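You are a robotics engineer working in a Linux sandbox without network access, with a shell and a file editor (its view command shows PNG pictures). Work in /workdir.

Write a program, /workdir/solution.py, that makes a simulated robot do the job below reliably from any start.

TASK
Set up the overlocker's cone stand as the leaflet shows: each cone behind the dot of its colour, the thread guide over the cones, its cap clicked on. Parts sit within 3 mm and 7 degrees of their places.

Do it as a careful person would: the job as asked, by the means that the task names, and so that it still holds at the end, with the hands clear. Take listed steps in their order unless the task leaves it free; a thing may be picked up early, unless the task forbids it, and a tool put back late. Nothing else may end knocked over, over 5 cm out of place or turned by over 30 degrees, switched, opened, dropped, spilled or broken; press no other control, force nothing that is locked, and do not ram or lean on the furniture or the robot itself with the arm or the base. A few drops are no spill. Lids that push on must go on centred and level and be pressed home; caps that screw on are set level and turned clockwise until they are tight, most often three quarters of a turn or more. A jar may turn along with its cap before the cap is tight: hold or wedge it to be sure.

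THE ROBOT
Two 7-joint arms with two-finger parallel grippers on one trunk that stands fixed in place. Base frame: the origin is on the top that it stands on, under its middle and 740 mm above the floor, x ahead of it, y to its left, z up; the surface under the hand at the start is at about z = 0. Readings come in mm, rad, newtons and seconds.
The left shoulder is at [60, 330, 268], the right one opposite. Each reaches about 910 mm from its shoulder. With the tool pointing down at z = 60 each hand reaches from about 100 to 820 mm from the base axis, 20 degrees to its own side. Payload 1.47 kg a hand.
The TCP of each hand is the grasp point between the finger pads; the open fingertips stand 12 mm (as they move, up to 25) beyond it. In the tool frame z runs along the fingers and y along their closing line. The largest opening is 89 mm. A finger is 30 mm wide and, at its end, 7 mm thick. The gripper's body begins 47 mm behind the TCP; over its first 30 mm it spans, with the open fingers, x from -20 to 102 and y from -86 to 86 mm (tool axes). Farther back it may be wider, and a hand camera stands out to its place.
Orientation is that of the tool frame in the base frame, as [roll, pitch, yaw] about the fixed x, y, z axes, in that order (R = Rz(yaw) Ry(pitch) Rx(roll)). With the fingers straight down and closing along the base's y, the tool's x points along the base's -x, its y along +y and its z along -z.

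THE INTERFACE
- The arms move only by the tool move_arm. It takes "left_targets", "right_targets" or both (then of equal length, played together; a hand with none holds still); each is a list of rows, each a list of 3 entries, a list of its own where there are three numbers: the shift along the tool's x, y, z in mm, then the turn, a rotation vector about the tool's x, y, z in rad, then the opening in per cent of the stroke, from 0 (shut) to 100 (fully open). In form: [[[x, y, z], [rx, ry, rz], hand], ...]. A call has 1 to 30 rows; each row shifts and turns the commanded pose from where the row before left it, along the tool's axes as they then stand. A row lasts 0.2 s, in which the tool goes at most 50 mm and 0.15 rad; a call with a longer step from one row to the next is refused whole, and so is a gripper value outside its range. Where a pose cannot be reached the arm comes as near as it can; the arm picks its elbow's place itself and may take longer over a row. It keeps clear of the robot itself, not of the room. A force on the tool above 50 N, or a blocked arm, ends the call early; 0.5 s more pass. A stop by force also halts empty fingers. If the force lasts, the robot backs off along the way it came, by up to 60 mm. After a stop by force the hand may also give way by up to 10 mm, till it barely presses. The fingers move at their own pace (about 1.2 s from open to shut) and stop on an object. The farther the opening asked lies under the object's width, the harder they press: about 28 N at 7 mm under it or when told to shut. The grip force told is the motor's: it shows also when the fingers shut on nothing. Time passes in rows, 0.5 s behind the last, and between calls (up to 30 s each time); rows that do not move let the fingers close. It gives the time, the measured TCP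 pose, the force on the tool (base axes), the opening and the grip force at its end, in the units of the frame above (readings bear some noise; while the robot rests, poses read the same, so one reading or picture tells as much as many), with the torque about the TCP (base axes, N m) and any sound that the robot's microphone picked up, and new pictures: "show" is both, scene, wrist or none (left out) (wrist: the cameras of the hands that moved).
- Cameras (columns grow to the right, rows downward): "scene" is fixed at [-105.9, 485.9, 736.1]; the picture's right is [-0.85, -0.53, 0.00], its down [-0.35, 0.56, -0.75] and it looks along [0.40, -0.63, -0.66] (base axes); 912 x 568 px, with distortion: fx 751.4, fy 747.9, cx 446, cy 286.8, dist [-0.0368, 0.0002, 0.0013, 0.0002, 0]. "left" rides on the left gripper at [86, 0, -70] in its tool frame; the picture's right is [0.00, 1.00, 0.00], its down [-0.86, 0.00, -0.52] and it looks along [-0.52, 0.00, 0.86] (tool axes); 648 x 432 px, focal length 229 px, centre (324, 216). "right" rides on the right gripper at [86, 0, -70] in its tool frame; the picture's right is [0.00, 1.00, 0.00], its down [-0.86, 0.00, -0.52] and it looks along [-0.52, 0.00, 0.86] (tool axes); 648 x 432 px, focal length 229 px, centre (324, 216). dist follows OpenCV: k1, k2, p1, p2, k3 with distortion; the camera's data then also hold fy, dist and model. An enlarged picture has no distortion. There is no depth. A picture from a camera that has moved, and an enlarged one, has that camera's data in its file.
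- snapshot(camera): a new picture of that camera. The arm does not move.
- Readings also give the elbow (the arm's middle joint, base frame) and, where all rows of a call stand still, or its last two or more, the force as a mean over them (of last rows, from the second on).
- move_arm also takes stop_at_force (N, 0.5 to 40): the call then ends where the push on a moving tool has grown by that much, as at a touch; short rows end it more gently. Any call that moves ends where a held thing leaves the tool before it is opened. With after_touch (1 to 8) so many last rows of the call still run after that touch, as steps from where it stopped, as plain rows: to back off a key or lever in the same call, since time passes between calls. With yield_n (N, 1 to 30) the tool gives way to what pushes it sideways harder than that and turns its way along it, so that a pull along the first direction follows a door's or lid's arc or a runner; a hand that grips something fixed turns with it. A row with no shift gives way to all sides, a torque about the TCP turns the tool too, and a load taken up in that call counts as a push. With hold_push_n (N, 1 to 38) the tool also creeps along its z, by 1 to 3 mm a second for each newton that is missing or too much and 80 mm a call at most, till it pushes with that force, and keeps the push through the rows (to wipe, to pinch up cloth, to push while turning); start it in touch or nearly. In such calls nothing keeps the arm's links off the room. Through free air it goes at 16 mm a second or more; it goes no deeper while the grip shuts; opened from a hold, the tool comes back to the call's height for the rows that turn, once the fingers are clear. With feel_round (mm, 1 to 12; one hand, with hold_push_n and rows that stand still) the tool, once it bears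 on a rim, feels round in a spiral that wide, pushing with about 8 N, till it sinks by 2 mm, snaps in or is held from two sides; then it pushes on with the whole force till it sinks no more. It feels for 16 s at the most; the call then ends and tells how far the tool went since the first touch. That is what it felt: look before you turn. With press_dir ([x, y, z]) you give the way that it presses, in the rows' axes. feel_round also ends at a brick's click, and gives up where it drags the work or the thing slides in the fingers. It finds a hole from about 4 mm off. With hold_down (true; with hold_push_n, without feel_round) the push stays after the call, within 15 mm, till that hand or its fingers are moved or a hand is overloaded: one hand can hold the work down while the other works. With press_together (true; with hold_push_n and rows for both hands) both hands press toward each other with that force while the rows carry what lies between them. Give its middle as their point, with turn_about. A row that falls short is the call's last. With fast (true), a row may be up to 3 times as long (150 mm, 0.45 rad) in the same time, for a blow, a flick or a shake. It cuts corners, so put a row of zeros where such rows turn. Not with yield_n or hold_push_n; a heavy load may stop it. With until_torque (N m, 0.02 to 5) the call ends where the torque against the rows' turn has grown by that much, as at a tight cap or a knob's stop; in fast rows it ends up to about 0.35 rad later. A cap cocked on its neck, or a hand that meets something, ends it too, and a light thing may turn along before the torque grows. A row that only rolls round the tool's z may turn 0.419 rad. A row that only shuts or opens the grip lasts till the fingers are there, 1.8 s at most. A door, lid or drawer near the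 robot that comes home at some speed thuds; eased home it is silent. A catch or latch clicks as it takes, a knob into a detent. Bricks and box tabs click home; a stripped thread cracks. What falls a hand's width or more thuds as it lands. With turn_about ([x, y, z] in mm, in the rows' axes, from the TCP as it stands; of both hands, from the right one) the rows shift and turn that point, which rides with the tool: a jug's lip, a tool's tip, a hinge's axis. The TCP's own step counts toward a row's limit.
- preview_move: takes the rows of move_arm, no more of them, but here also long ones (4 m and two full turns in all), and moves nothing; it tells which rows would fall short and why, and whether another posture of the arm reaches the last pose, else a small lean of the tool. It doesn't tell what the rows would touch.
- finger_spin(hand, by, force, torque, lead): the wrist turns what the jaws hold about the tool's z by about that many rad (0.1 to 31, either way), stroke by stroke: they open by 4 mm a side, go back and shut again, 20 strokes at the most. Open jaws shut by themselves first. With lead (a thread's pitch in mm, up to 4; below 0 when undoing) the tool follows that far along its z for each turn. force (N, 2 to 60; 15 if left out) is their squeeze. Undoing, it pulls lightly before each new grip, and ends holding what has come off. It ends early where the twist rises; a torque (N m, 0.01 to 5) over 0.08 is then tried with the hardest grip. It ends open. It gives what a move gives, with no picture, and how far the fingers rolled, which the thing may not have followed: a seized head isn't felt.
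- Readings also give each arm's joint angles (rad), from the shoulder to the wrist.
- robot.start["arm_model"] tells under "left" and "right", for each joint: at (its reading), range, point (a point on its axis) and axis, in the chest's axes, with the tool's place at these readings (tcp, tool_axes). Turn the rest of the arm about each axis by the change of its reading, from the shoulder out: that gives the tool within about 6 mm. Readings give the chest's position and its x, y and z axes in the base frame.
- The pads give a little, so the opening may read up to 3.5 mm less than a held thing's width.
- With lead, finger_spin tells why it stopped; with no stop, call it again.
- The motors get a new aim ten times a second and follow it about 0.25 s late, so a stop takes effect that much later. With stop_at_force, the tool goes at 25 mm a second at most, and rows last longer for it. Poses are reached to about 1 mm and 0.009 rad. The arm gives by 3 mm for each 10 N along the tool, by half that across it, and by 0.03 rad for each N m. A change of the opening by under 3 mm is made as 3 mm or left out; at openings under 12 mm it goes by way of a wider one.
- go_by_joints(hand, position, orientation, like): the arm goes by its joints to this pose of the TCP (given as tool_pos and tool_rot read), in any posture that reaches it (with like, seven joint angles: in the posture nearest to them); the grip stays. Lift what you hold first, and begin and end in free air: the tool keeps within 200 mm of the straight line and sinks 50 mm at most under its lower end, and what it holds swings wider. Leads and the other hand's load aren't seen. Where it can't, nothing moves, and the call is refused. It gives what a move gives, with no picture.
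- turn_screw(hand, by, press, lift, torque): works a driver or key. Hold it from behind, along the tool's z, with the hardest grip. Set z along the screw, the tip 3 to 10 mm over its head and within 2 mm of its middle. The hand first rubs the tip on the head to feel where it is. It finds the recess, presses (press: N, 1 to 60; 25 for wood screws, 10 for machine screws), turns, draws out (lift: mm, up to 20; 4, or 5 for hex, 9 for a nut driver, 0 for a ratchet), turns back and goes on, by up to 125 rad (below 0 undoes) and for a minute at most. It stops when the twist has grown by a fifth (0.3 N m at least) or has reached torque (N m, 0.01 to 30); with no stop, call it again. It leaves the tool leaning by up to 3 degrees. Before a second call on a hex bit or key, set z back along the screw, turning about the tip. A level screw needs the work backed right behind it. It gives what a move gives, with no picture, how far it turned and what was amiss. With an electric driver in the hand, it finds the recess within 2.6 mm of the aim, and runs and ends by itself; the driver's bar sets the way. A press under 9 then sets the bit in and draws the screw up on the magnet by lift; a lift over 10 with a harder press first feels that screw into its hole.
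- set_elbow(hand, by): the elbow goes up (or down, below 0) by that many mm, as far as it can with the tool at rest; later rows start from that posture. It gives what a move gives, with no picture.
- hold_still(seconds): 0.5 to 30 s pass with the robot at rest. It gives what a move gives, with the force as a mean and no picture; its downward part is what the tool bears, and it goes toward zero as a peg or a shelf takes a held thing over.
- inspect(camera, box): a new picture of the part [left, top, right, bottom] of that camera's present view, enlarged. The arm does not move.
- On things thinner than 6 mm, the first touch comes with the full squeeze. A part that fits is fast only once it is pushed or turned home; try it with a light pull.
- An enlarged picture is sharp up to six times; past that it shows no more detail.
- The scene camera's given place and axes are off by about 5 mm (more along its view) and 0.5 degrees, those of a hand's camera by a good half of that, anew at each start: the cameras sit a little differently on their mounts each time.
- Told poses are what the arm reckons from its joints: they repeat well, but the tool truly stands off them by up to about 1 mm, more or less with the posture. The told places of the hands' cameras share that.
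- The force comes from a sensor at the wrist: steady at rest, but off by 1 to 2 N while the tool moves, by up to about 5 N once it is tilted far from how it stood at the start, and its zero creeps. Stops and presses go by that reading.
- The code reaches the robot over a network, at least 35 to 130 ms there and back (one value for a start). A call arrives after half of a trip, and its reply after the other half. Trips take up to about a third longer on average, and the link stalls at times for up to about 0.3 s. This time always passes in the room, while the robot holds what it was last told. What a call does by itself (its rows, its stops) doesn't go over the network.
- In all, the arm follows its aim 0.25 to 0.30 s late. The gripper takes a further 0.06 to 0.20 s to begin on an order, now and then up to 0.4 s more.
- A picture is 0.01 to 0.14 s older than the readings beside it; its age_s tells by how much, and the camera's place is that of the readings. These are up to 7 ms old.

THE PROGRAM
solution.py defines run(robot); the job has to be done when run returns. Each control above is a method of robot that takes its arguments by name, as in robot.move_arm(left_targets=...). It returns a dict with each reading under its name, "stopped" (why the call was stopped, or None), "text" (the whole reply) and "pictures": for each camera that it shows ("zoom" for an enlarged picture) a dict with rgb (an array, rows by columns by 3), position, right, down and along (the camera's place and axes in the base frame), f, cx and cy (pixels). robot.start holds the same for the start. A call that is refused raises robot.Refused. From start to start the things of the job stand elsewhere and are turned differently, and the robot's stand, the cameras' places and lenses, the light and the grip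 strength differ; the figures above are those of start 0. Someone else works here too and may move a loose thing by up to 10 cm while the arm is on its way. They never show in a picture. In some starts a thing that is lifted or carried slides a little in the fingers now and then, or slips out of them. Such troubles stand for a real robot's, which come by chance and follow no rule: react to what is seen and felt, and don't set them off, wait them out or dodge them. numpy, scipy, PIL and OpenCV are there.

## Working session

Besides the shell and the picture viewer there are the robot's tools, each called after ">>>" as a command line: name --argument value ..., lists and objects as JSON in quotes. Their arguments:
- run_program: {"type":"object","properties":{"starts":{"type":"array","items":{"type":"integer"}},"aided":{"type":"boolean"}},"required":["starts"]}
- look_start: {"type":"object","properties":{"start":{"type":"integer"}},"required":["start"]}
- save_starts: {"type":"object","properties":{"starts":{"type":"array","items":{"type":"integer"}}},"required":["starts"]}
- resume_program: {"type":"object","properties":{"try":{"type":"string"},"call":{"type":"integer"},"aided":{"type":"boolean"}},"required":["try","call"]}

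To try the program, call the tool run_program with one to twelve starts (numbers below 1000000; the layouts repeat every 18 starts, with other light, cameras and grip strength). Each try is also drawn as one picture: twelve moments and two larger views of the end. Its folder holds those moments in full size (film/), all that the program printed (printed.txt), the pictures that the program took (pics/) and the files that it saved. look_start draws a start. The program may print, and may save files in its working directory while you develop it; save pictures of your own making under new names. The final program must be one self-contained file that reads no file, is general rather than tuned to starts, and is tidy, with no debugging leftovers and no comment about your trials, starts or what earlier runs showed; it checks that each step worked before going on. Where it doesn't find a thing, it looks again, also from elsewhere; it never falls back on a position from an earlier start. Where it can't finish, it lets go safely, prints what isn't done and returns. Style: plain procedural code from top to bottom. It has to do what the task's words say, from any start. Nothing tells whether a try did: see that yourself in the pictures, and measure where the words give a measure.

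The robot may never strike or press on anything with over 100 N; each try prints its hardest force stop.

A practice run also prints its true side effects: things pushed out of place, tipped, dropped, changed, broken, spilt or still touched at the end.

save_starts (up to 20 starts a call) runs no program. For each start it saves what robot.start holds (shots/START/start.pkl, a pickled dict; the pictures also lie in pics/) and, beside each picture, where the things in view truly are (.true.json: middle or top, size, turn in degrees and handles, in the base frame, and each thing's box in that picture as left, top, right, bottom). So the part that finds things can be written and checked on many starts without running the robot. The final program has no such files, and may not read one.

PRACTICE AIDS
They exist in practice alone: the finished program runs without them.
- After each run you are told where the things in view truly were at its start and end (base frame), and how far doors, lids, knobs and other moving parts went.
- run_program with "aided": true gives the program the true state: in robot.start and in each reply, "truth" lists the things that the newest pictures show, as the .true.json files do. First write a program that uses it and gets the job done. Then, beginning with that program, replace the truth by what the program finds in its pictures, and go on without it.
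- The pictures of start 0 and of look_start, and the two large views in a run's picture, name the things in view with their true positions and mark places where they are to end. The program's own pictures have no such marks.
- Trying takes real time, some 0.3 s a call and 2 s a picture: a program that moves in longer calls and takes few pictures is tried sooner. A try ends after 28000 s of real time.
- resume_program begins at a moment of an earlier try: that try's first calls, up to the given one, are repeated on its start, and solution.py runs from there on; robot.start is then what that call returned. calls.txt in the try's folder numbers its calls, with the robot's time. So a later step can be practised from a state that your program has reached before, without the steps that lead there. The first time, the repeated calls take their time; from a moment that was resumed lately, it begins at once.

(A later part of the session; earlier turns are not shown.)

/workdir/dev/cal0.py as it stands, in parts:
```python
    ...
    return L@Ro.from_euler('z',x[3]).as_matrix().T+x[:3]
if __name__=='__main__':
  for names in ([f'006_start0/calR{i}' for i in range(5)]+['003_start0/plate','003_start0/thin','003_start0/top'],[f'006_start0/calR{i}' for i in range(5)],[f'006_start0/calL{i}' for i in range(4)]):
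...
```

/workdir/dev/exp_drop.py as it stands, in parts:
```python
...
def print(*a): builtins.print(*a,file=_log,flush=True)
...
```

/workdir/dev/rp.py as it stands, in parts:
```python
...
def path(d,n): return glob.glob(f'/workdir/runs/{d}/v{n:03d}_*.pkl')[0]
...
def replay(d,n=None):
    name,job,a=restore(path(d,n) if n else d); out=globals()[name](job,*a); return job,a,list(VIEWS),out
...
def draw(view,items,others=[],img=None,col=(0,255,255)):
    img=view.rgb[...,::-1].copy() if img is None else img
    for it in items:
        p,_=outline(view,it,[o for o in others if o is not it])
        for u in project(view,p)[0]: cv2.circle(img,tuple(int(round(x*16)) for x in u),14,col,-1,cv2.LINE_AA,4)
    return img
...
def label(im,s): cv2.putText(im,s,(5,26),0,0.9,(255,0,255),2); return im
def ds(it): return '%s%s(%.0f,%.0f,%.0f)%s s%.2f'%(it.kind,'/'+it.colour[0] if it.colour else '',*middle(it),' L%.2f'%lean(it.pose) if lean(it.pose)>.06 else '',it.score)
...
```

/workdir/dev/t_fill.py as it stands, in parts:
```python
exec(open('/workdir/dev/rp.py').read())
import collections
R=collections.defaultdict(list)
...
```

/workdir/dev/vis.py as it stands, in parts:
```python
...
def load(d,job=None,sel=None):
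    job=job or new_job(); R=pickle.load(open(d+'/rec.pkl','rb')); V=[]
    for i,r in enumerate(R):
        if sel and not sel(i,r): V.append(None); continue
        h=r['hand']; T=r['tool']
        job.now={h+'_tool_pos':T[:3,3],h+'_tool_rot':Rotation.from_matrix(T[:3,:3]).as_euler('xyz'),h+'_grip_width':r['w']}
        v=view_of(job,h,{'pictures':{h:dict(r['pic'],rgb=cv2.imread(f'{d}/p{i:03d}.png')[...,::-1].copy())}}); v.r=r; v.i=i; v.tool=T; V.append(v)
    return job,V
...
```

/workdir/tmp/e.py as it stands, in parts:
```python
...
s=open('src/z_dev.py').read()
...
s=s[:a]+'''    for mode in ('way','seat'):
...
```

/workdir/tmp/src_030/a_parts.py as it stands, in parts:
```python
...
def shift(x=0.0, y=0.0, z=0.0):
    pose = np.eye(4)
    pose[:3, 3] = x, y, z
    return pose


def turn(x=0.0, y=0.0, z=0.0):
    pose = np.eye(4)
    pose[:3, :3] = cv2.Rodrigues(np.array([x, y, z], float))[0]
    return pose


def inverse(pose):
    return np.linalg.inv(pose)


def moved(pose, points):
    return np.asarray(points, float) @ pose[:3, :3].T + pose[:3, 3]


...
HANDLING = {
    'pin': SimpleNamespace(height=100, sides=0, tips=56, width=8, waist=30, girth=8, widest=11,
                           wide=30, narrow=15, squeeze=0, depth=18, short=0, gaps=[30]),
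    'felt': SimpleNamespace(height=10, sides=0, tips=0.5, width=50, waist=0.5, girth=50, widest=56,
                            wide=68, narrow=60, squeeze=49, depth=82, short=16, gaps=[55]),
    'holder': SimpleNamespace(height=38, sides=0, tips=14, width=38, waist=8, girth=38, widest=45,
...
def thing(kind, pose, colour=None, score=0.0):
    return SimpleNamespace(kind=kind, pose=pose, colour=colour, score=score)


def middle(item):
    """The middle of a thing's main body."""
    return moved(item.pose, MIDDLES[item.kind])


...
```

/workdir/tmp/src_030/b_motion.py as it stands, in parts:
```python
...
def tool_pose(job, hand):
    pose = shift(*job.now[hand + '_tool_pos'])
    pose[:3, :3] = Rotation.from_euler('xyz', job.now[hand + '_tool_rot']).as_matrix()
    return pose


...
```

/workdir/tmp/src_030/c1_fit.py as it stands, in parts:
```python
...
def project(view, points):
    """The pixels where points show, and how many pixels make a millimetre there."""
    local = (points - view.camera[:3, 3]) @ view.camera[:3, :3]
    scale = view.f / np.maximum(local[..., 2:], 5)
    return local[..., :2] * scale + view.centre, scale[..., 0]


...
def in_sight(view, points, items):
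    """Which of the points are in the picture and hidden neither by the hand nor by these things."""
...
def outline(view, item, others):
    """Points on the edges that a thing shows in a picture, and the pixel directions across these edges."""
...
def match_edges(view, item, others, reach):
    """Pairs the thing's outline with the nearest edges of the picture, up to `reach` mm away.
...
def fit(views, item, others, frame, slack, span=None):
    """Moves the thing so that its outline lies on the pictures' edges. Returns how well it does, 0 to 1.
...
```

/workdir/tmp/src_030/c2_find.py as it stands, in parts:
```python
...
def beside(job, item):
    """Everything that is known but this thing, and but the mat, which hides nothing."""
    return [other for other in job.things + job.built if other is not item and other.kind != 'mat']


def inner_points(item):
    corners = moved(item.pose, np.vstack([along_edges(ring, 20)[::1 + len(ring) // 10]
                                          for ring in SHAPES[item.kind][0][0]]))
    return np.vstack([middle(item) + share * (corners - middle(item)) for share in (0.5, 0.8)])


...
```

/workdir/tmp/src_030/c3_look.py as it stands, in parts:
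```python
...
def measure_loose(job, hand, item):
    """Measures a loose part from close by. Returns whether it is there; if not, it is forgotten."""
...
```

View /workdir/tmp/m.png

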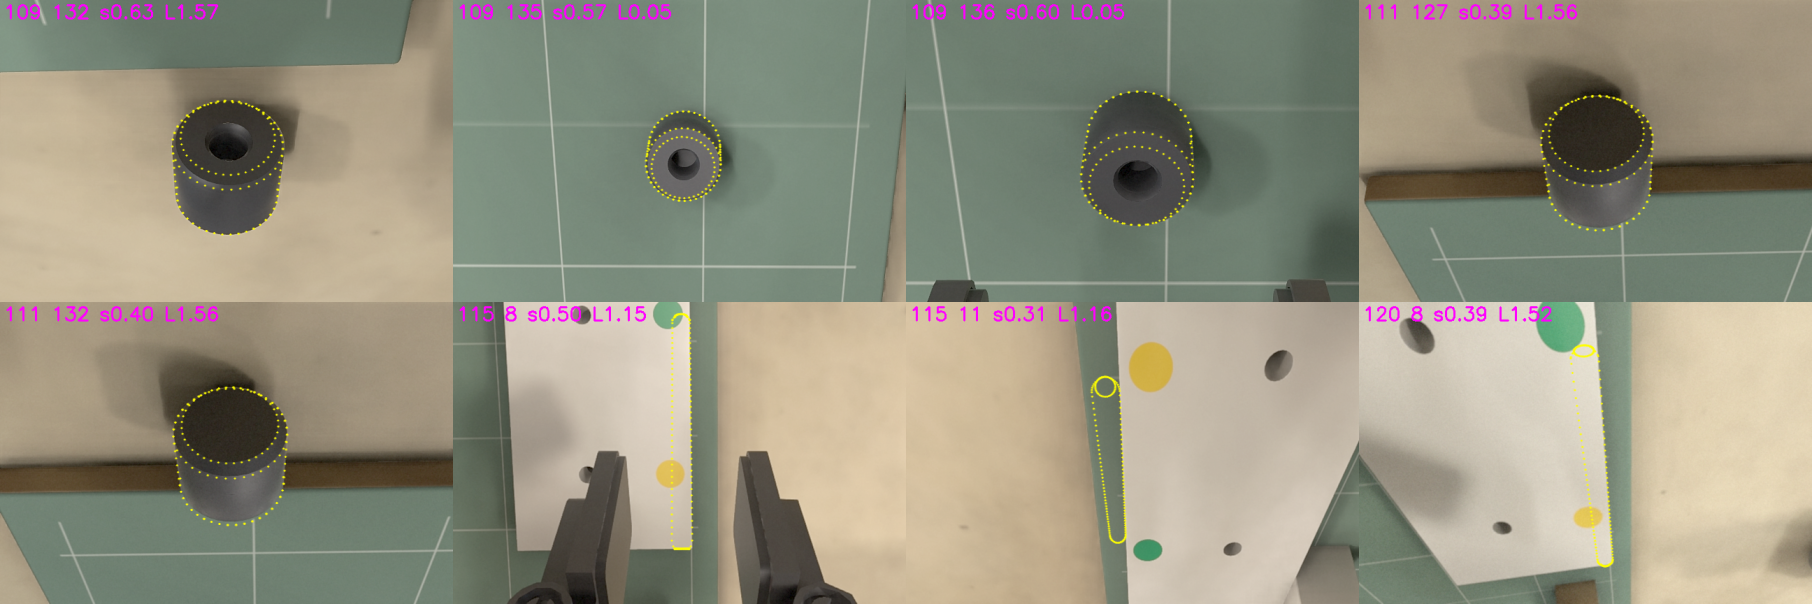

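```bash
cd /workdir && ls runs | cut -d_ -f1 | uniq -c | tr '\n' ' '; grep -H "measure_loose.*\(pin\|mast\)(.* L1" runs/02*/log.txt | sed 's/.log.txt: */ /; s/runs.//; s/ d \[.*r \[[^]]*\]//' | cut -c1-120 | head -30; ls runs/020_*/ | head -30; cat dev/exp_drop.py | head -50
```

```text
      1 002       1 003       1 004       1 005       1 006       1 007       1 008       1 009       1 010       3 011       1 012       3 013       4 014       1 015       1 016       1 017       8 018       1 019       4 020       6 021       8 022       1 023       1 024       8 025       8 027       8 029       8 030 021_start43 v012 measure_loose [0s] pin(243,-348,31) L1.59 s0.53 True
025_start73 v114 measure_loose [0s] thin mast(430,-268,19) L1.54 s0.42 True
029_start100 v008 measure_loose [3s] pin(211,-114,54) L1.16 s0.50 True ERR [ -21.  -182.9   -4.9] tilt 66/0
029_start100 v011 measure_loose [5s] pin(212,-106,56) L1.12 s0.37 False ERR [ -20.2 -174.9   -3.3] tilt 64/0
029_start100 v019 measure_loose [0s] pin(244,-349,37) L1.50 s0.59 True ERR [-12.8 -35.2 -26.4] tilt 86/0
029_start100 v021 measure_loose [5s] pin(211,-297,35) L1.57 s0.41 False ERR [-46.2  16.6 -28.4] tilt 90/0
029_start100 v024 measure_loose [2s] pin(210,-203,50) L1.25 s0.36 False ERR [-47.3 110.8 -13.1] tilt 72/0
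029_start100 v032 measure_loose [4s] pin(307,-108,40) L1.67 s0.35 False ERR [ 50.5 129.8 -23.1] tilt 96/0
029_start100 v035 measure_loose [4s] pin(211,-302,37) L1.48 s0.47 True ERR [-46.5  11.6 -25.6] tilt 85/0
029_start100 v037 measure_loose [3s] pin(211,-302,35) L1.58 s0.49 True ERR [-46.4  11.7 -27.8] tilt 91/0
029_start100 v039 measure_loose [1s] pin(242,-348,34) L1.58 s0.55 True ERR [-15.4 -33.7 -28.8] tilt 90/0
029_start100 v041 measure_loose [0s] pin(295,-304,18) L1.67 s0.64 True ERR [ 38.    9.9 -45.4] tilt 96/0
029_start100 v047 measure_loose [3s] pin(198,-77,18) L1.45 s0.33 False ERR [ -33.2 -145.2  -40.6] tilt 83/0
029_start100 v050 measure_loose [5s] pin(254,-354,30) L1.46 s0.42 True ERR [ -2.8 -39.9 -32.6] tilt 84/0
029_start100 v052 measure_loose [0s] pin(299,-301,49) L1.72 s0.60 True ERR [ 42.1  12.6 -14.4] tilt 98/0
029_start100 v055 measure_loose [1s] pin(297,-294,22) L1.78 s0.38 False ERR [ 39.9  20.3 -40.6] tilt 102/0
029_start91 v008 measure_loose [3s] pin(153,-105,16) L1.51 s0.23 False ERR [ -29.3 -173.9  -43.4] tilt 86/0
029_start91 v011 measure_loose [2s] pin(-70,-20,28) L1.72 s0.53 True ERR [-251.8  -88.7  -30.9] tilt 99/0
029_start95 v008 measure_loose [3s] pin(211,-114,55) L1.16 s0.49 True ERR [ -21.1 -182.8   -4.3] tilt 67/0
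029_start95 v011 measure_loose [5s] pin(212,-115,55) L1.16 s0.35 False ERR [ -19.6 -184.    -4.3] tilt 67/0
029_start96 v012 measure_loose [3s] pin(246,147,41) L1.70 s0.45 True ERR [  13.8 -121.5  -18.2] tilt 97/0
029_start96 v015 measure_loose [4s] pin(250,148,49) L1.81 s0.43 True ERR [  17.6 -121.   -10. ] tilt 104/0
029_start96 v017 measure_loose [4s] pin(256,147,37) L1.52 s0.46 True ERR [  24.4 -122.   -21.5] tilt 87/0
029_start96 v019 measure_loose [5s] pin(221,156,36) L1.56 s0.33 False ERR [ -10.6 -113.2  -22.6] tilt 89/0
029_start96 v022 measure_loose [3s] pin(302,144,19) L1.43 s0.53 True ERR [  69.6 -124.6  -39.7] tilt 82/0
029_start96 v024 measure_loose [4s] pin(213,-73,52) L1.19 s0.38 False ERR [-44.4  41.1 -10.5] tilt 68/0
029_start96 v027 measure_loose [5s] pin(397,94,15) L1.61 s0.84 True ERR [ 164.7 -175.3  -44.4] tilt 92/0
029_start96 v029 measure_loose [1s] pin(401,90,39) L1.69 s0.36 False ERR [ 168.5 -178.8  -19.9] tilt 97/0
029_start97 v008 measure_loose [4s] pin(211,-92,39) L1.66 s0.44 True ERR [ -21.1 -161.2  -20. ] tilt 95/0
029_start97 v010 measure_loose [3s] pin(213,-102,43) L1.41 s0.49 True ERR [ -18.8 -170.9  -15.6] tilt 81/0
runs/020_start3/:
calls.txt
film
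film.png
log.txt
p000.png
p001.png
p002.png
p003.png
p004.png
p005.png
p006.png
p007.png
p008.png
p009.png
p010.png
p011.png
p012.png
p013.png
p014.png
p015.png
p016.png
p017.png
p018.png
p019.png
p020.png
p021.png
p022.png
p023.png
p024.png
"""Sets up the overlocker's cone stand in the order of its leaflet.

Every part goes through the same round: find it with a hand camera, measure it from close by,
take it, measure it in the fingers, measure its seat, ease it in by feel, and look at the result.
Lengths are in mm and angles in rad. A pose is a 4 x 4 matrix in the base frame; a part's own
frame has its origin in the middle of its foot and z along its axis.
"""
from types import SimpleNamespace

import cv2
import numpy as np
from scipy.optimize import least_squares
from scipy.spatial.transform import Rotation


class Mishap(Exception):
    """A move or a check went wrong; the step is taken up again from a fresh look."""


# ---------------------------------------------------------------- poses

def shift(x=0.0, y=0.0, z=0.0):
    pose = np.eye(4)
    pose[:3, 3] = x, y, z
    return pose


def turn(x=0.0, y=0.0, z=0.0):
    pose = np.eye(4)
    pose[:3, :3] = cv2.Rodrigues(np.array([x, y, z], float))[0]
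    return pose


def inverse(pose):
    return np.linalg.inv(pose)


def moved(pose, points):
    return np.asarray(points, float) @ pose[:3, :3].T + pose[:3, 3]


def unit(vector):
    return vector / (np.linalg.norm(vector, axis=-1, keepdims=True) + 1e-9)


def wrapped(angle):
    return (angle + np.pi) % (2 * np.pi) - np.pi


def apart(one, other):
```

```bash
cd /workdir && ls dev; ls runs/020_start3 | grep -v png | head; grep -l "020_" dev/*.py; tail -45 dev/exp_drop.py
```

```text
brief.sh
cal0.py
cal1.py
exp_drop.py
exp_probe.py
first.py
kin.py
lg.sh
meas.py
mock.py
mont.py
plantest.py
pt2.py
recal.py
rp.py
shape.py
sub.py
sum.sh
t1.py
t2.py
t3.py
t4.py
t_cap.py
t_fill.py
t_mat.py
t_mem.py
t_rests.py
vis.py
vis0.py
x1.py
x10.py
x2.py
x3.py
x4.py
x5.py
x6.py
x7.py
x8.py
x9.py
xlib.py
xlib2.py
calls.txt
film
log.txt
pics
printed.txt
rec.pkl
solution.py
                ex={a:b for a,b in r.items() if not a.startswith(('left_','right_','chest','right joints','left joints','stopped in')) and a not in _KNOWN}
                opt={a:b for a,b in k.items() if a in('stop_at_force','hold_push_n','feel_round','yield_n')}
                print('   #%d %.0fs %s %s'%(s.n,r['time'],h[0],'J' if name=='go_by_joints' else 'm'),np.array(r[h+'_tool_pos']),'F',np.array(r[h+'_contact_force']),'w',r[h+'_grip_width'],r[h+'_gripper_force'],list(opt.values()) or '',np.array(r[h+'_joint angles']) if name=='go_by_joints' else '',(r['stopped'] or '')[:90].replace('the force on the tool changed by as much as was asked','touch'),ex or '')
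            return r
        return f
_run,_take,_fit=run,take,fit_part
def take(job,plan,seat):
    print(' take',plan.item.kind,plan.item.pose[:3,3],'lean %.2f'%lean(plan.item.pose),plan.hand,'cost %.0f'%plan.cost,'flip',plan.take.flipped,plan.put and plan.put.flipped,'toollean %.2f'%(np.pi-lean(plan.take.tool)))
    return _take(job,plan,seat)
def fit_part(job,kind,slot):
    print('==',kind,slot); return _fit(job,kind,slot)
def run(robot):
    try: _run(_Spy(robot))
    except Exception: print('CRASH',traceback.format_exc())

QUICK=True
def run(robot):
  try:
    robot=_Spy(robot); rng=np.random.default_rng(int(abs(robot.start['left_grip_width']*1000+robot.start['pictures']['left']['rgb'].sum())))
    job = SimpleNamespace(robot=robot, now=robot.start, heard='', at_work=set(SHOULDERS), held=None,things=[], built=[], fitted={}, barred=[], tallest=180.0, clutter=np.zeros((0, 3)),opening={hand: STROKE for hand in SHOULDERS})
    job.aim = {hand: tool_pose(job, hand) for hand in SHOULDERS}
    get_bearings(job)
    travel(job,'right',around('right',-.5,380,340,np.pi),False); merge(job,wide(job,'right','survey')); merge(job,close_up(job,'right',moved(job.mat,[[60,-380,0]]),120,'survey2'))
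    done=[]
    for kind in ('thin mast','thick mast','guide','cap','pin','holder','cone','pin','felt','holder','cone','pin','holder'):
        try:
            items=[t for t in job.things if t.kind==kind and not any(apart(t.pose,d)<12 for d in done)]
            seat=job.plate.pose@shift(SOCKET if kind in('thin mast','thick mast','guide','cap') else 0,rng.choice(SLOTS),60)
            plan=items and plan_part(job,items,seat)
            plan=plan and take(job,plan,seat)
            if not plan: print('skip',kind); continue
            hand=plan.hand; A=job.aim[hand]; way=(seat[:3,3]-A[:3,3])*[1,1,0]; way=way if np.linalg.norm(way)>100 else np.array([0,-150*OUTWARD[hand],0.])
            n=int(np.linalg.norm(way)*rng.uniform(.3,.9)/40)+1; d=(A[:3,:3].T@unit(way)*40).tolist(); op=job.opening[hand]/STROKE*100
            job.held=None; job.opening[hand]=HANDLING[kind].wide+10
            job.now=robot.move_arm(**{hand+'_targets':[[d,[0,0,0],op]]*max(0,n-2)+[[d,[0,0,0],job.opening[hand]/STROKE*100]]*3}); job.aim[hand]=tool_pose(job,hand)
            job.now=robot.hold_still(seconds=2); here=job.aim[hand][:3,3].copy(); fl=is_flipped(job,hand)
            for tw in (1.6,-1.6):
                T=around(hand,bearing(hand,job.aim[hand]),np.clip(radius(hand,job.aim[hand]),260,480),270,tw); travel(job,hand,T,fl)
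                found=close_up(job,hand,[[*here[:2],10]],150,'drop',kind=kind)
            print('DROP',kind,'from',A[:3,3],'stop',here,[(t['centre'],t['tilt'],t['yaw'],t['foot_top_z']) for t in REC[-1]['truth']+[u for u in REC[-2]['truth'] if u not in REC[-1]['truth']] if NAMES.get(t['name'],'cone' if 'overlock' in t['name'] else 0)==kind and np.hypot(*(t['centre'][:2]-here[:2]))<260])
            done+=[f.pose for f in found if f.kind==kind and not any(apart(f.pose,t.pose)<5 for t in job.things)]
            job.things=[t for t in job.things if not(t.kind=='cone' and np.hypot(*(t.pose[:2,3]-here[:2]))<120 and not any(apart(f.pose,t.pose)<8 and f.tilt<10 for f in found))]
        except Mishap as m: print(kind,m); back_off(job,kind)
    survey(job,0)
  except Exception: print('CRASH',traceback.format_exc())
```

```bash
cd /workdir && export OMP_NUM_THREADS=1 && python3 - <<'EOF'
import pickle,glob
for f in sorted(glob.glob('runs/020_*/rec.pkl')):
    F=open(f,'rb'); R=[]
    try:
        while 1: R.append(pickle.load(F))
    except EOFError: pass
    if len(R)==1: R=R[0]
    print(f,len(R))
    r=[x for x in R if x.get('tag')=='drop'][0]
print({k:(type(v).__name__,getattr(v,'shape',None)) if k!='truth' else v[:1] for k,v in r.items()})
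print([ (x['tag'],x.get('kind')) for x in R][:60])
EOF
grep -h DROP runs/020_*/log.txt | grep 'pin\|mast' | cut -c1-200; grep -n "def record" -A14 dev/exp_drop.py | head -30
```

```text
runs/020_start3/rec.pkl 63
runs/020_start38/rec.pkl 61
runs/020_start44/rec.pkl 59
runs/020_start47/rec.pkl 65
{'pic': ('dict', None), 'hand': ('str', None), 'tag': ('str', None), 'tool': ('ndarray', (4, 4)), 'w': ('float', None), 'truth': [{'name': 'spool pin', 'centre': [232.0, 473.0, 59.0], 'size': [8.0, 8.0, 100.0], 'yaw': -90.0, 'tilt': 0, 'foot_top_z': [9.0, 109.0]}], 'kind': ('str', None)}
[('survey', None), ('survey2', None), ('again', None), ('loose', 'thin mast'), ('drop', 'thin mast'), ('drop', 'thin mast'), ('again', None), ('loose', 'thick mast'), ('drop', 'thick mast'), ('drop', 'thick mast'), ('again', None), ('loose', 'guide'), ('drop', 'guide'), ('drop', 'guide'), ('again', None), ('loose', 'pin'), ('drop', 'pin'), ('drop', 'pin'), ('again', None), ('loose', 'holder'), ('drop', 'holder'), ('drop', 'holder'), ('again', None), ('loose', 'cone'), ('drop', 'cone'), ('drop', 'cone'), ('again', None), ('loose', 'pin'), ('drop', 'pin'), ('drop', 'pin'), ('again', None), ('loose', 'felt'), ('drop', 'felt'), ('drop', 'felt'), ('again', None), ('loose', 'holder'), ('drop', 'holder'), ('drop', 'holder'), ('again', None), ('loose', 'cone'), ('drop', 'cone'), ('drop', 'cone'), ('again', None), ('loose', 'pin'), ('drop', 'pin'), ('drop', 'pin'), ('again', None), ('loose', 'holder'), ('drop', 'holder'), ('drop', 'holder'), ('survey', None), ('survey2', None), ('survey2', None), ('survey', None), ('survey2', None), ('survey2', None), ('survey', None), ('survey2', None), ('survey2', None), ('survey', None)]
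DROP thin mast from [ 357.  -355.   345.9] stop [ 357.2 -195.5  345.6] []
DROP thick mast from [407. -35. 391.] stop [ 263.8 -107.4  391.8] []
DROP pin from [232.   17.  285.8] stop [ 246.5 -182.7  285.3] [([232.0, 69.0, 59.0], 0, -90.0, [9.0, 109.0]), ([243.0, -188.0, 35.0], 90, 1.0, [31.0, 39.0])]
DROP pin from [232.  121.  285.8] stop [ 251.3 -158.2  284.9] [([229.0, -130.0, 35.0], 90, -2.0, [31.0, 40.0]), ([232.0, 69.0, 59.0], 0, -90.0, [9.0, 109.0]), ([238.0, -188.0, 35.0], 90, 1.0, [30.0, 4
DROP pin from [232.   69.  285.8] stop [ 248.3 -131.   285.4] [([229.0, -130.0, 35.0], 90, -2.0, [31.0, 40.0]), ([255.0, -120.0, 35.0], 90, -170.0, [30.0, 40.0]), ([238.0, -188.0, 35.0], 90, 1.0, [30.
DROP thin mast from [ 357.  -205.   345.9] stop [327.9 -47.9 345.3] []
DROP thick mast from [407. 115. 391.] stop [335.8 -29.2 391.4] [([316.0, 14.0, 35.0], 84, -180.0, [18.0, 53.0])]
DROP pin from [232.  167.  285.8] stop [259.9 -30.8 285.7] [([232.0, 219.0, 59.0], 0, -90.0, [9.0, 109.0]), ([35.0, -12.0, 4.0], 90, 0.0, [-1.0, 9.0])]
DROP pin from [232.  219.  285.8] stop [245.4  59.5 284.9] [([232.0, 271.0, 59.0], 0, -90.0, [9.0, 109.0]), ([211.0, 19.0, 35.0], 90, -6.0, [31.0, 39.0]), ([35.0, -12.0, 4.0], 90, 0.0, [-1.0, 9.0])]
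DROP thin mast from [ 357.  -355.   345.9] stop [ 296.7 -121.8  345.5] []
DROP thick mast from [407. -35. 391.] stop [ 264.4 -108.   391.5] []
DROP pin from [232.   17.  285.8] stop [ 254.3 -141.7  285.8] [([232.0, 69.0, 59.0], 0, -90.0, [9.0, 109.0]), ([256.0, -124.0, 35.0], 90, -168.0, [30.0, 40.0])]
DROP pin from [232.   69.  285.8] stop [ 249.8 -210.3  285.6] [([234.0, -193.0, 35.0], 90, -3.0, [30.0, 41.0]), ([256.0, -124.0, 35.0], 90, -168.0, [30.0, 40.0])]
DROP pin from [232.  121.  285.8] stop [246.4   1.2 285.2] [([232.0, 173.0, 59.0], 0, -90.0, [9.0, 109.0]), ([234.0, 31.0, 35.0], 90, 151.0, [31.0, 39.0]), ([227.0, -193.0, 35.0], 90, 177.0, [30.0, 41
DROP thin mast from [357.  -55.  345.9] stop [321.3 140.9 346.2] []
DROP thick mast from [407. 265. 391.] stop [333.1 171.3 391.5] []
DROP pin from [232.  317.  285.8] stop [249.4  77.5 286. ] [([241.0, 101.0, 35.0], 90, 178.0, [31.0, 39.0])]
DROP pin from [232.  369.  285.8] stop [258.2 130.  285.7] [([103.0, 193.0, 4.0], 90, 0.0, [-1.0, 10.0]), ([235.0, 101.0, 35.0], 90, -2.0, [30.0, 40.0])]
DROP pin from [232.  473.  285.8] stop [243.9 273.7 285.9] [([241.0, 292.0, 35.0], 90, -179.0, [31.0, 40.0]), ([232.0, 421.0, 59.0], 0, -90.0, [9.0, 109.0]), ([103.0, 193.0, 4.0], 90, 0.0, [-1.0, 10.0
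```

```bash
cd /workdir && export OMP_NUM_THREADS=1 OPENBLAS_NUM_THREADS=1 && cat > dev/t_steel.py <<'EOF'
exec(open('/workdir/dev/rp.py').read())
import re
def load(f):
    F=open(f,'rb'); R=[]
    try:
        while 1: R.append(pickle.load(F))
    except EOFError: pass
    return R[0] if len(R)==1 else R
def build():
    S=[]
    for f in sorted(glob.glob('/workdir/runs/020_*/rec.pkl')):
        R=load(f); pins=[t['centre'] for r in R[:12] for t in r['truth'] if t['name']=='spool pin' and t['tilt']==0]
        x=pins[0][0]; y=[p[1] for p in pins]; y0=min((0,50,100,150,200,300),key=lambda d:sum(min(abs(v-d-17-52*k) for k in range(4)) for v in y))
        for r in R:
            if r['tag']!='drop': continue
            p=dict(r['pic']); 
            if p['rgb'].ndim<3: p['rgb']=cv2.imdecode(p['rgb'],1)
            T=r['tool']; h=r['hand']
            job=NS(mounts={h:np.eye(4)},now={h+'_grip_width':r['w'],h+'_tool_pos':T[:3,3],h+'_tool_rot':Rotation.from_matrix(T[:3,:3]).as_euler('xyz')},things=[],whites={})
            job.plate=thing('plate',shift(x+25,y0-200,9)); job.mat=thing('mat',shift(x+100,y0-200,0)); job.built=[job.mat,job.plate]
            v=_vo(job,h,{'pictures':{'zoom':p}})
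            for t in r['truth']:
                k={'spool pin':'pin','thick mast':'thick mast','thin mast':'thin mast'}.get(t['name'])
                if not k or t['tilt']<60: continue
                best=None
                for dy in (0,90,180,270):
                    it=thing(k,shift(*t['centre'])@turn(z=np.radians(t['yaw']+dy))@turn(y=np.pi/2)@shift(z=-HANDLING[k].height/2))
                    if in_sight(v,inner_points(it),[]).mean()<0.9: continue
                    it.score=fit([v],it,[job.plate],shift(*middle(it)),(3,3,.4,.02,.02,.1),(9,9,0))
                    if not best or it.score>best.score: best=it
                if best:
                    fit([v],job.plate,[best],job.plate.pose,(3,3,.1,0,0,.01),(9,9,0)); v.edges={}
                    S.append(('real',f.split('/')[-2],pickle.dumps((job,v,best))))
    for lg in sorted(glob.glob('/workdir/runs/029_*/log.txt')+glob.glob('/workdir/runs/030_*/log.txt')):
        d=lg.split('/')[-2]
        for l in open(lg):
            m=re.match(r'\s+v(\d+) measure_loose.* pin\(.* L1.* s(0\.\d+)',l)
            if m and float(m[2])>0.4:
                job,a,V,out=replay(d,int(m[1])); job.robot=None; job.lenses=None; V[0].edges={}; job.skins=None; job.now=None
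                S.append(('phantom',d+':'+m[1],pickle.dumps((job,V[0],a[1]))))
    pickle.dump(S,open('/workdir/tmp/steel.pkl','wb'))
if not os.path.exists('/workdir/tmp/steel.pkl'): build()
S=pickle.load(open('/workdir/tmp/steel.pkl','rb'))
def groups(v,it,job,discount):
    m=match_edges(v,it,beside(job,it),0.7)
    if not m: return np.zeros(4),0
    w=m.weights.copy(); pts,across=outline(v,it,beside(job,it)); px,sc=project(v,pts)
    if discount:
        for o in job.built+[t for t in job.things if t is not it]:
            q,qa=outline(v,o,[])
            if len(q)==0: continue
            qp=project(v,q)[0]; d=px[:,None]-qp; near=(np.linalg.norm(d,axis=2)<6*sc[:,None])&(np.abs((d*qa).sum(axis=2))<2*sc[:,None])&(np.abs(across@qa.T)>0.9)
            w[near.any(axis=1)]=0
    loc=moved(inverse(it.pose),m.points); eye=moved(inverse(it.pose),v.camera[:3,3]); H=HANDLING[it.kind].height
    g=np.where(loc[:,2]<2,2,np.where(loc[:,2]>H-2,3,loc[:,0]*eye[1]>loc[:,1]*eye[0]))
    return np.array([w[g==k].mean() if (g==k).sum()>4 else np.nan for k in range(4)]),w.mean()
if __name__=='__main__':
  ims=[]
  np.set_printoptions(precision=2)
  for tag,d,b in S:
    job,v,it=pickle.loads(b); g,m=groups(v,it,job,0); g2,m2=groups(v,it,job,1)
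    print(len(ims),tag[0],d[4:],ds(it),'%.1fpx'%project(v,middle(it))[1],g,'|',g2,'%.2f'%m2)
    ims.append(label(draw(v,[it],[it]+beside(job,it)),'%d %s'%(len(ims),tag[0])))
  pickle.dump(ims,open('/workdir/tmp/ims.pkl','wb'))
EOF
time python3 dev/t_steel.py | cut -c1-130
```

```text
Traceback (most recent call last):
  File "/workdir/dev/t_steel.py", line 42, in <module>
    if not os.path.exists('/workdir/tmp/steel.pkl'): build()
                                                     ~~~~~^^
  File "/workdir/dev/t_steel.py", line 17, in build
    if p['rgb'].ndim<3: p['rgb']=cv2.imdecode(p['rgb'],1)
       ~^^^^^^^
KeyError: 'rgb'

real	0m0.469s
user	0m0.340s
sys	0m0.063s
```

```bash
cd /workdir && export OMP_NUM_THREADS=1 OPENBLAS_NUM_THREADS=1 && grep -n "REC" dev/exp_drop.py | head -5 | cut -c1-400; ls runs/020_start3/*.png | wc -l
```

```text
380:REC=[]; NAMES={'spool pin':'pin','felt cushion':'felt','cone holder':'holder','thick mast':'thick mast','thin mast':'thin mast','thread guide':'guide','mast cap':'cap'}
383:    pic=dict(reply['pictures'].get('zoom') or reply['pictures'][hand]); n=len(REC)
385:    REC.append(dict(pic=pic,hand=hand,tag=tag,tool=tool_pose(job,hand),w=job.now[hand+'_grip_width'],truth=reply.get('truth',[]),**more))
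386:    pickle.dump(REC,open('rec.pkl','wb'))
888:            print('DROP',kind,'from',A[:3,3],'stop',here,[(t['centre'],t['tilt'],t['yaw'],t['foot_top_z']) for t in REC[-1]['truth']+[u for u in REC[-2]['truth'] if u not in REC[-1]['truth']] if NAMES.get(t['name'],'cone' if 'overlock' in t['name'] else 0)==kind and np.hypot(*(t['centre'][:2]-here[:2]))<260])
64
```

```bash
cd /workdir && export OMP_NUM_THREADS=1 OPENBLAS_NUM_THREADS=1 && sed -n 384p dev/exp_drop.py; python3 - <<'EOF'
s=open('/workdir/dev/t_steel.py').read()
s=s.replace("        for r in R:\n            if r['tag']","        for n,r in enumerate(R):\n            if r['tag']").replace("if p['rgb'].ndim<3: p['rgb']=cv2.imdecode(p['rgb'],1)","p['rgb']=cv2.imread(f[:-7]+'p%03d.png'%n)[...,::-1].copy()")
open('/workdir/dev/t_steel.py','w').write(s)
EOF
time python3 dev/t_steel.py | cut -c1-125 | sed 's/start//'
```

```text
    cv2.imwrite(f'p{n:03d}.png',pic.pop('rgb')[...,::-1])
0 r 3 pin(242,-189,35) L1.57 s0.58 1.5px [0.06 0.71 0.72 0.74] | [0.06 0.71 0.72 0.74] 0.58
1 r 3 pin(244,-186,35) L1.58 s0.52 1.5px [0.68 0.06 0.55 0.73] | [0.68 0.06 0.55 0.73] 0.52
2 r 3 pin(252,-186,35) L1.57 s0.08 1.7px [0.04 0.02 0.09 0.15] | [0.04 0.01 0.09 0.15] 0.07
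3 r 3 pin(244,-186,35) L1.58 s0.40 1.4px [0.33 0.02 0.45 0.75] | [0.33 0.02 0.45 0.75] 0.40
4 r 3 pin(228,-131,35) L1.57 s0.56 1.5px [0.4  0.64 0.55 0.62] | [0.4  0.48 0.55 0.62] 0.52
5 r 3 pin(239,-189,35) L1.58 s0.51 1.6px [0.23 0.68 0.57 0.53] | [0.23 0.68 0.57 0.53] 0.51
6 r 3 pin(230,-127,35) L1.58 s0.59 1.6px [0.66 0.31 0.59 0.75] | [0.57 0.31 0.59 0.75] 0.57
7 r 3 pin(238,-186,35) L1.57 s0.52 1.5px [0.2  0.64 0.52 0.7 ] | [0.2  0.64 0.52 0.7 ] 0.52
8 r 3 pin(235,-133,35) L1.57 s0.04 1.2px [0.01 0.05 0.02 0.1 ] | [0.01 0.05 0.02 0.1 ] 0.05
9 r 3 pin(238,-189,35) L1.58 s0.46 1.3px [0.63 0.3  0.57 0.38] | [0.63 0.3  0.57 0.38] 0.46
10 r 3 pin(245,-180,35) L1.57 s0.24 1.8px [0.03 0.   0.66 0.05] | [0.03 0.   0.   0.05] 0.02
11 r 3 pin(230,-131,35) L1.56 s0.54 1.6px [0.43 0.62 0.51 0.59] | [0.43 0.49 0.51 0.59] 0.51
12 r 3 pin(238,-189,35) L1.58 s0.56 1.7px [0.67 0.49 0.44 0.7 ] | [0.67 0.49 0.44 0.7 ] 0.56
13 r 3 pin(230,-127,35) L1.58 s0.53 1.5px [0.57 0.29 0.52 0.72] | [0.49 0.29 0.52 0.72] 0.51
14 r 3 pin(238,-185,35) L1.57 s0.44 1.4px [0.27 0.42 0.31 0.82] | [0.27 0.42 0.31 0.82] 0.44
15 r 3 pin(229,-131,35) L1.57 s0.58 1.5px [0.69 0.25 0.75 0.59] | [0.48 0.25 0.73 0.59] 0.53
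16 r 3 pin(254,-122,35) L1.57 s0.59 1.5px [0.27 0.71 0.6  0.78] | [0.21 0.68 0.59 0.78] 0.57
17 r 3 pin(237,-189,35) L1.57 s0.50 1.6px [0.55 0.19 0.61 0.62] | [0.55 0.19 0.61 0.62] 0.50
18 r 3 pin(230,-127,35) L1.56 s0.65 1.6px [0.52 0.59 0.77 0.7 ] | [0.52 0.51 0.77 0.7 ] 0.64
19 r 3 pin(256,-118,35) L1.56 s0.56 1.6px [0.21 0.62 0.71 0.62] | [0.12 0.56 0.71 0.62] 0.53
20 r 3 pin(239,-186,35) L1.56 s0.49 1.5px [0.33 0.38 0.81 0.44] | [0.33 0.38 0.81 0.44] 0.49
21 r 38 thick mast(310,32,35) L1.57 s0.30 1.5px [0.59 0.03 0.08  nan] | [0.59 0.03 0.08  nan] 0.31
22 r 38 thick mast(306,9,35) L1.58 s0.35 1.5px [0.12 0.08 0.01 0.89] | [0.12 0.08 0.01 0.89] 0.35
23 r 38 pin(216,19,35) L1.57 s0.39 1.5px [0.14 0.77 0.   0.65] | [0.1  0.58 0.   0.5 ] 0.29
24 r 38 thick mast(302,12,37) L1.57 s0.17 1.8px [0.1  0.23 0.03  nan] | [0.1  0.2  0.03  nan] 0.15
25 r 38 pin(211,19,35) L1.57 s0.48 1.6px [0.45 0.49 0.67 0.2 ] | [0.3  0.37 0.59 0.2 ] 0.39
26 r 38 thick mast(327,17,37) L1.57 s0.24 1.3px [0.25 0.13 0.01 0.43] | [0.22 0.13 0.01 0.43] 0.23
27 r 38 pin(215,18,35) L1.57 s0.31 1.3px [0.73 0.1  0.08 0.34] | [0.13 0.08 0.   0.34] 0.16
28 r 44 pin(253,-124,35) L1.56 s0.55 1.5px [0.61 0.34 0.75 0.52] | [0.54 0.28 0.75 0.52] 0.53
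29 r 44 pin(257,-125,35) L1.56 s0.52 1.6px [0.32 0.42 0.68 0.59] | [0.26 0.37 0.68 0.59] 0.50
30 r 44 pin(232,-193,35) L1.57 s0.55 1.5px [0.68 0.27 0.75 0.52] | [0.68 0.27 0.75 0.52] 0.55
31 r 44 pin(253,-124,35) L1.57 s0.56 1.4px [0.55 0.56 0.41 0.77] | [0.47 0.51 0.41 0.77] 0.53
32 r 44 pin(234,-194,35) L1.55 s0.52 1.6px [0.08 0.7  0.73 0.54] | [0.08 0.7  0.73 0.54] 0.52
33 r 44 pin(257,-125,35) L1.58 s0.53 1.7px [0.57 0.27 0.66 0.61] | [0.5  0.21 0.66 0.61] 0.49
34 r 44 pin(226,-192,35) L1.58 s0.53 1.3px [0.6  0.29 0.76 0.47] | [0.46 0.29 0.76 0.45] 0.49
35 r 44 pin(248,-119,35) L1.57 s0.29 1.2px [0.02 0.03 0.09 0.72] | [0.02 0.03 0.09 0.72] 0.27
36 r 44 pin(228,-194,35) L1.57 s0.07 1.8px [0.03 0.02 0.14 0.05] | [0.03 0.02 0.14 0.05] 0.07
37 r 44 pin(242,38,35) L1.57 s0.28 1.5px [0.26 0.25 0.51 0.06] | [0.26 0.25 0.51 0.06] 0.28
38 r 44 pin(254,-125,35) L1.58 s0.55 1.7px [0.56 0.43 0.58 0.59] | [0.53 0.39 0.58 0.59] 0.53
39 r 44 pin(243,40,35) L1.57 s0.27 1.6px [0.18 0.23 0.08 0.54] | [0.18 0.23 0.08 0.54] 0.27
40 r 44 pin(228,-193,35) L1.56 s0.48 1.4px [0.44 0.29 0.72 0.47] | [0.44 0.16 0.72 0.47] 0.45
41 r 44 pin(257,-124,35) L1.56 s0.44 1.4px [0.14 0.37 0.69 0.52] | [0.09 0.34 0.69 0.52] 0.43
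42 r 44 pin(226,-193,35) L1.57 s0.55 1.6px [0.63 0.63 0.48 0.48] | [0.63 0.51 0.21 0.48] 0.45
43 r 44 pin(258,-123,35) L1.58 s0.54 1.5px [0.21 0.65 0.54 0.73] | [0.2  0.59 0.54 0.73] 0.53
44 r 44 pin(228,-193,35) L1.56 s0.45 1.5px [0.05 0.61 0.72 0.43] | [0.05 0.51 0.68 0.43] 0.43
45 r 44 pin(262,-124,35) L1.59 s0.55 1.6px [0.66 0.26 0.57 0.68] | [0.66 0.24 0.57 0.68] 0.54
46 r 47 pin(240,100,35) L1.53 s0.53 1.5px [0.26 0.65 0.64 0.54] | [0.26 0.65 0.64 0.54] 0.53
47 r 47 pin(242,101,35) L1.58 s0.47 1.6px [0.68 0.52 0.56 0.12] | [0.68 0.52 0.56 0.12] 0.47
48 r 47 pin(240,100,35) L1.54 s0.49 1.5px [0.41 0.51 0.53 0.49] | [0.41 0.51 0.53 0.49] 0.48
49 r 47 pin(242,102,35) L1.57 s0.46 1.6px [0.7  0.66 0.05 0.48] | [0.7  0.66 0.05 0.48] 0.45
50 r 47 pin(240,101,35) L1.59 s0.46 1.6px [0.42 0.38 0.62 0.35] | [0.42 0.38 0.62 0.35] 0.46
51 r 47 pin(240,101,35) L1.53 s0.50 1.5px [0.04 0.75 0.68 0.52] | [0.04 0.75 0.68 0.52] 0.50
52 r 47 pin(104,191,4) L1.56 s0.43 1.6px [0.42 0.56 0.64 0.21] | [0.42 0.56 0.64 0.21] 0.43
53 r 47 pin(235,101,35) L1.58 s0.48 1.6px [0.38 0.48 0.67 0.29] | [0.38 0.48 0.67 0.29] 0.48
54 r 47 pin(104,194,4) L1.57 s0.45 1.3px [0.12 0.73 0.63 0.29] | [0.12 0.73 0.63 0.29] 0.45
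55 r 47 pin(235,102,35) L1.60 s0.47 1.5px [0.65 0.32 0.3  0.71] | [0.65 0.32 0.3  0.71] 0.47
56 r 47 pin(104,192,4) L1.60 s0.47 1.5px [0.45 0.38 0.42 0.66] | [0.45 0.38 0.42 0.66] 0.47
57 r 47 pin(235,101,35) L1.58 s0.45 1.6px [0.42 0.43 0.55 0.3 ] | [0.42 0.43 0.55 0.3 ] 0.44
58 r 47 pin(104,194,4) L1.56 s0.52 1.3px [0.74 0.23 0.41 0.68] | [0.74 0.23 0.41 0.68] 0.52
59 r 47 pin(235,102,35) L1.60 s0.50 1.5px [0.64 0.23 0.4  0.72] | [0.64 0.23 0.4  0.72] 0.49
60 r 47 pin(234,104,35) L1.57 s0.50 1.4px [0.7  0.58 0.6  0.11] | [0.7  0.58 0.6  0.11] 0.50
61 r 47 pin(239,97,35) L1.57 s0.37 1.7px [0.45 0.41 0.06 0.59] | [0.45 0.41 0.06 0.59] 0.37
62 r 47 pin(106,192,4) L1.58 s0.44 1.5px [0.6  0.61 0.43 0.15] | [0.6  0.61 0.43 0.15] 0.44
63 r 47 pin(227,101,35) L1.56 s0.55 1.6px [0.56 0.61 0.28 0.63] | [0.45 0.61 0.28 0.63] 0.50
64 r 47 pin(104,194,4) L1.56 s0.52 1.3px [0.66 0.43 0.55 0.5 ] | [0.66 0.43 0.55 0.5 ] 0.53
65 r 47 pin(223,103,35) L1.57 s0.29 1.5px [0.11 0.8  0.07 0.24] | [0.1  0.64 0.07 0.24] 0.25
66 r 47 pin(241,292,35) L1.54 s0.53 1.5px [0.18 0.75 0.68 0.53] | [0.18 0.75 0.68 0.53] 0.54
67 r 47 pin(239,293,35) L1.61 s0.56 1.6px [0.34 0.7  0.54 0.68] | [0.34 0.7  0.54 0.68] 0.57
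68 r 47 pin(103,194,4) L1.55 s0.54 1.2px [0.35 0.68 0.71 0.49] | [0.35 0.68 0.71 0.49] 0.55
69 r 47 pin(226,105,35) L1.57 s0.32 1.3px [0.38 0.14 0.53 0.12] | [0.38 0.04 0.53 0.12] 0.30
70 p 100:008 pin(211,-114,54) L1.16 s0.51 3.4px [0.05 0.86 0.1  0.84] | [0.05 0.   0.05 0.01] 0.02
71 p 100:019 pin(244,-349,37) L1.50 s0.59 3.2px [0.05 0.73 0.26 0.74] | [0.05 0.01 0.26 0.  ] 0.02
72 p 100:021 pin(211,-297,35) L1.57 s0.41 2.9px [0.86 0.05 0.32  nan] | [0.   0.05 0.    nan] 0.02
73 p 100:035 pin(210,-304,42) L1.35 s0.46 3.2px [0.03 0.72 0.84 0.06] | [0.03 0.   0.   0.01] 0.01
74 p 100:037 pin(211,-302,35) L1.59 s0.49 3.1px [0.05 0.86 0.83 0.07] | [0.05 0.   0.   0.05] 0.02
75 p 100:039 pin(242,-348,34) L1.58 s0.55 2.8px [0.04 0.72 0.4  0.73] | [0.04 0.   0.   0.  ] 0.01
76 p 100:041 pin(296,-303,28) L1.66 s0.58 3.1px [0.37 0.11 0.62  nan] | [0.   0.11 0.01  nan] 0.03
77 p 100:050 pin(255,-353,31) L1.44 s0.41 3.2px [0.31 0.08 0.61  nan] | [0.12 0.03 0.02  nan] 0.05
78 p 100:052 pin(299,-300,45) L1.65 s0.57 3.3px [0.73 0.75 0.27 0.55] | [0.73 0.69 0.27 0.49] 0.54
79 p 91:011 pin(-70,-19,28) L1.71 s0.54 3.1px [0.3   nan  nan 0.72] | [0.3   nan  nan 0.72] 0.53
80 p 95:008 pin(211,-114,55) L1.16 s0.49 3.4px [0.06 0.85 0.06 0.83] | [0.06 0.   0.04 0.03] 0.03
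81 p 96:012 pin(246,147,41) L1.70 s0.45 3.2px [0.03 0.71 0.04 0.84] | [0.03 0.   0.04 0.  ] 0.02
82 p 96:015 pin(250,148,49) L1.83 s0.43 3.5px [0.02 0.64 0.02 0.71] | [0.02 0.01 0.02 0.  ] 0.01
83 p 96:017 pin(245,146,43) L1.75 s0.49 3.2px [0.01 0.75 0.66 0.38] | [0.01 0.   0.03 0.38] 0.11
84 p 96:022 pin(301,144,20) L1.72 s0.51 2.5px [0.7  0.04 0.57  nan] | [0.65 0.03 0.57  nan] 0.49
85 p 96:027 pin(397,94,15) L1.61 s0.84 3.0px [ nan 0.84 0.77  nan] | [ nan 0.   0.16  nan] 0.07
86 p 97:008 pin(211,-92,39) L1.66 s0.44 3.6px [0.07 0.83 0.19 0.42] | [0.07 0.   0.03 0.38] 0.16
87 p 97:010 pin(213,-102,43) L1.41 s0.49 3.0px [0.05 0.85 0.07 0.83] | [0.05 0.   0.03 0.  ] 0.02
88 p 97:013 pin(212,-97,36) L1.58 s0.42 3.6px [0.08 0.85 0.39 0.29] | [0.08 0.   0.02 0.05] 0.04
89 p 97:019 pin(257,-349,35) L1.60 s0.71 3.1px [0.87 0.05 0.85  nan] | [0.   0.05 0.01  nan] 0.02
90 p 97:026 pin(243,-354,14) L1.60 s0.53 3.0px [0.17 0.1  0.74  nan] | [0.17 0.1  0.    nan] 0.06
91 p 109:013 pin(162,-90,37) L1.65 s0.47 3.5px [0.09 0.84 0.42 0.46] | [0.09 0.   0.   0.43] 0.17
92 p 109:015 pin(164,-101,43) L1.74 s0.47 3.1px [0.85 0.03 0.79 0.07] | [0.   0.03 0.   0.03] 0.02
93 p 109:017 pin(163,-122,52) L1.95 s0.51 3.5px [0.86 0.05 0.58 0.28] | [0.   0.05 0.11 0.  ] 0.05
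94 p 109:023 pin(209,-44,31) L1.58 s0.50 3.1px [0.06 0.77 0.64 0.46] | [0.02 0.   0.64 0.11] 0.25
95 p 111:008 pin(219,-99,37) L1.57 s0.61 4.0px [0.05 0.04 0.77  nan] | [0.   0.04 0.    nan] 0.02
96 p 115:008 pin(212,-115,54) L1.15 s0.50 3.4px [0.03 0.86 0.08 0.83] | [0.03 0.   0.04 0.  ] 0.02
97 p 115:014 pin(245,-86,39) L1.68 s0.59 3.1px [0.13 0.02 0.72  nan] | [0.02 0.02 0.    nan] 0.00
98 p 115:016 pin(239,-55,39) L1.44 s0.57 3.5px [0.02 0.66 0.75  nan] | [0.02 0.01 0.    nan] 0.01
99 p 115:038 pin(211,-97,42) L1.75 s0.52 3.1px [0.04 0.87 0.19 0.79] | [0.04 0.   0.09 0.01] 0.03
100 p 115:041 pin(211,-107,36) L1.54 s0.41 3.4px [0.03 0.86 0.28 0.06] | [0.03 0.   0.01 0.02] 0.01
101 p 117:008 pin(209,-97,35) L1.59 s0.43 3.5px [0.08 0.86 0.38 0.32] | [0.08 0.   0.02 0.03] 0.03
102 p 117:011 pin(382,-279,37) L1.48 s0.42 3.6px [0.07 0.32 0.36 0.69] | [0.06 0.13 0.13 0.63] 0.30
103 p 117:017 pin(207,-107,44) L1.34 s0.41 3.3px [0.05 0.79 0.07 0.7 ] | [0.05 0.   0.02 0.08] 0.04
104 p 117:023 pin(239,-51,38) L1.70 s0.46 3.2px [0.73 0.05 0.17 0.73] | [0.01 0.05 0.15 0.  ] 0.05
105 p 117:029 pin(362,-202,21) L1.75 s0.44 2.9px [0.75 0.08 0.65 0.15] | [0.75 0.08 0.65 0.15] 0.44
106 p 117:031 pin(455,-263,20) L1.72 s0.51 3.0px [0.09 0.72  nan  nan] | [0.01 0.72  nan  nan] 0.48
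107 p 117:033 pin(507,-383,16) L1.64 s0.45 1.9px [0.02 0.03 0.66 0.72] | [0.02 0.03 0.66 0.72] 0.44
108 p 117:035 pin(500,-386,25) L1.84 s0.80 3.2px [ nan  nan 0.84  nan] | [ nan  nan 0.84  nan] 0.80
109 p 117:040 pin(210,-301,37) L1.50 s0.50 3.3px [0.85 0.06 0.1  0.85] | [0.   0.05 0.06 0.  ] 0.03
110 p 117:043 pin(211,-291,35) L1.59 s0.42 3.9px [0.86 0.05 0.22 0.51] | [0.   0.05 0.03 0.18] 0.05
111 p 117:046 pin(211,-292,34) L1.58 s0.41 3.6px [0.85 0.09 0.27 0.18] | [0.   0.08 0.03 0.04] 0.04
112 p 120:011 pin(241,-53,38) L1.66 s0.44 3.1px [0.72 0.04 0.09 0.73] | [0.   0.04 0.08 0.  ] 0.03
113 p 120:014 pin(244,-53,41) L1.41 s0.44 3.5px [0.66 0.06 0.78 0.09] | [0.01 0.06 0.   0.09] 0.03
114 p 120:017 pin(211,-99,35) L1.57 s0.41 3.3px [0.09 0.83 0.42 0.32] | [0.09 0.   0.   0.06] 0.04
115 p 120:020 pin(298,-98,14) L1.59 s0.73 2.7px [ nan  nan  nan 0.84] | [nan nan nan  0.] 0.00
116 p 120:037 pin(257,-81,54) L1.57 s0.57 3.3px [0.06 0.17 0.81  nan] | [0.06 0.03 0.    nan] 0.01
117 p 120:045 pin(245,-53,44) L1.75 s0.45 3.1px [0.07 0.65 0.04 0.75] | [0.07 0.01 0.04 0.  ] 0.03
118 p 120:048 pin(238,-53,49) L1.86 s0.41 3.9px [0.03 0.85 0.33 0.52] | [0.03 0.   0.12 0.46] 0.13
119 p 120:058 pin(285,-99,35) L1.57 s0.47 2.8px [0.08 0.64 0.76 0.1 ] | [0.08 0.   0.02 0.08] 0.04
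120 p 120:060 pin(292,-103,44) L1.77 s0.43 3.2px [0.07 0.85 0.82 0.12] | [0.07 0.   0.   0.06] 0.04
121 p 120:068 pin(213,-299,42) L1.73 s0.41 3.1px [0.05 0.85 0.86 0.05] | [0.05 0.   0.01 0.03] 0.01
real	3m42.389s
user	3m37.465s
sys	0m1.799s
```

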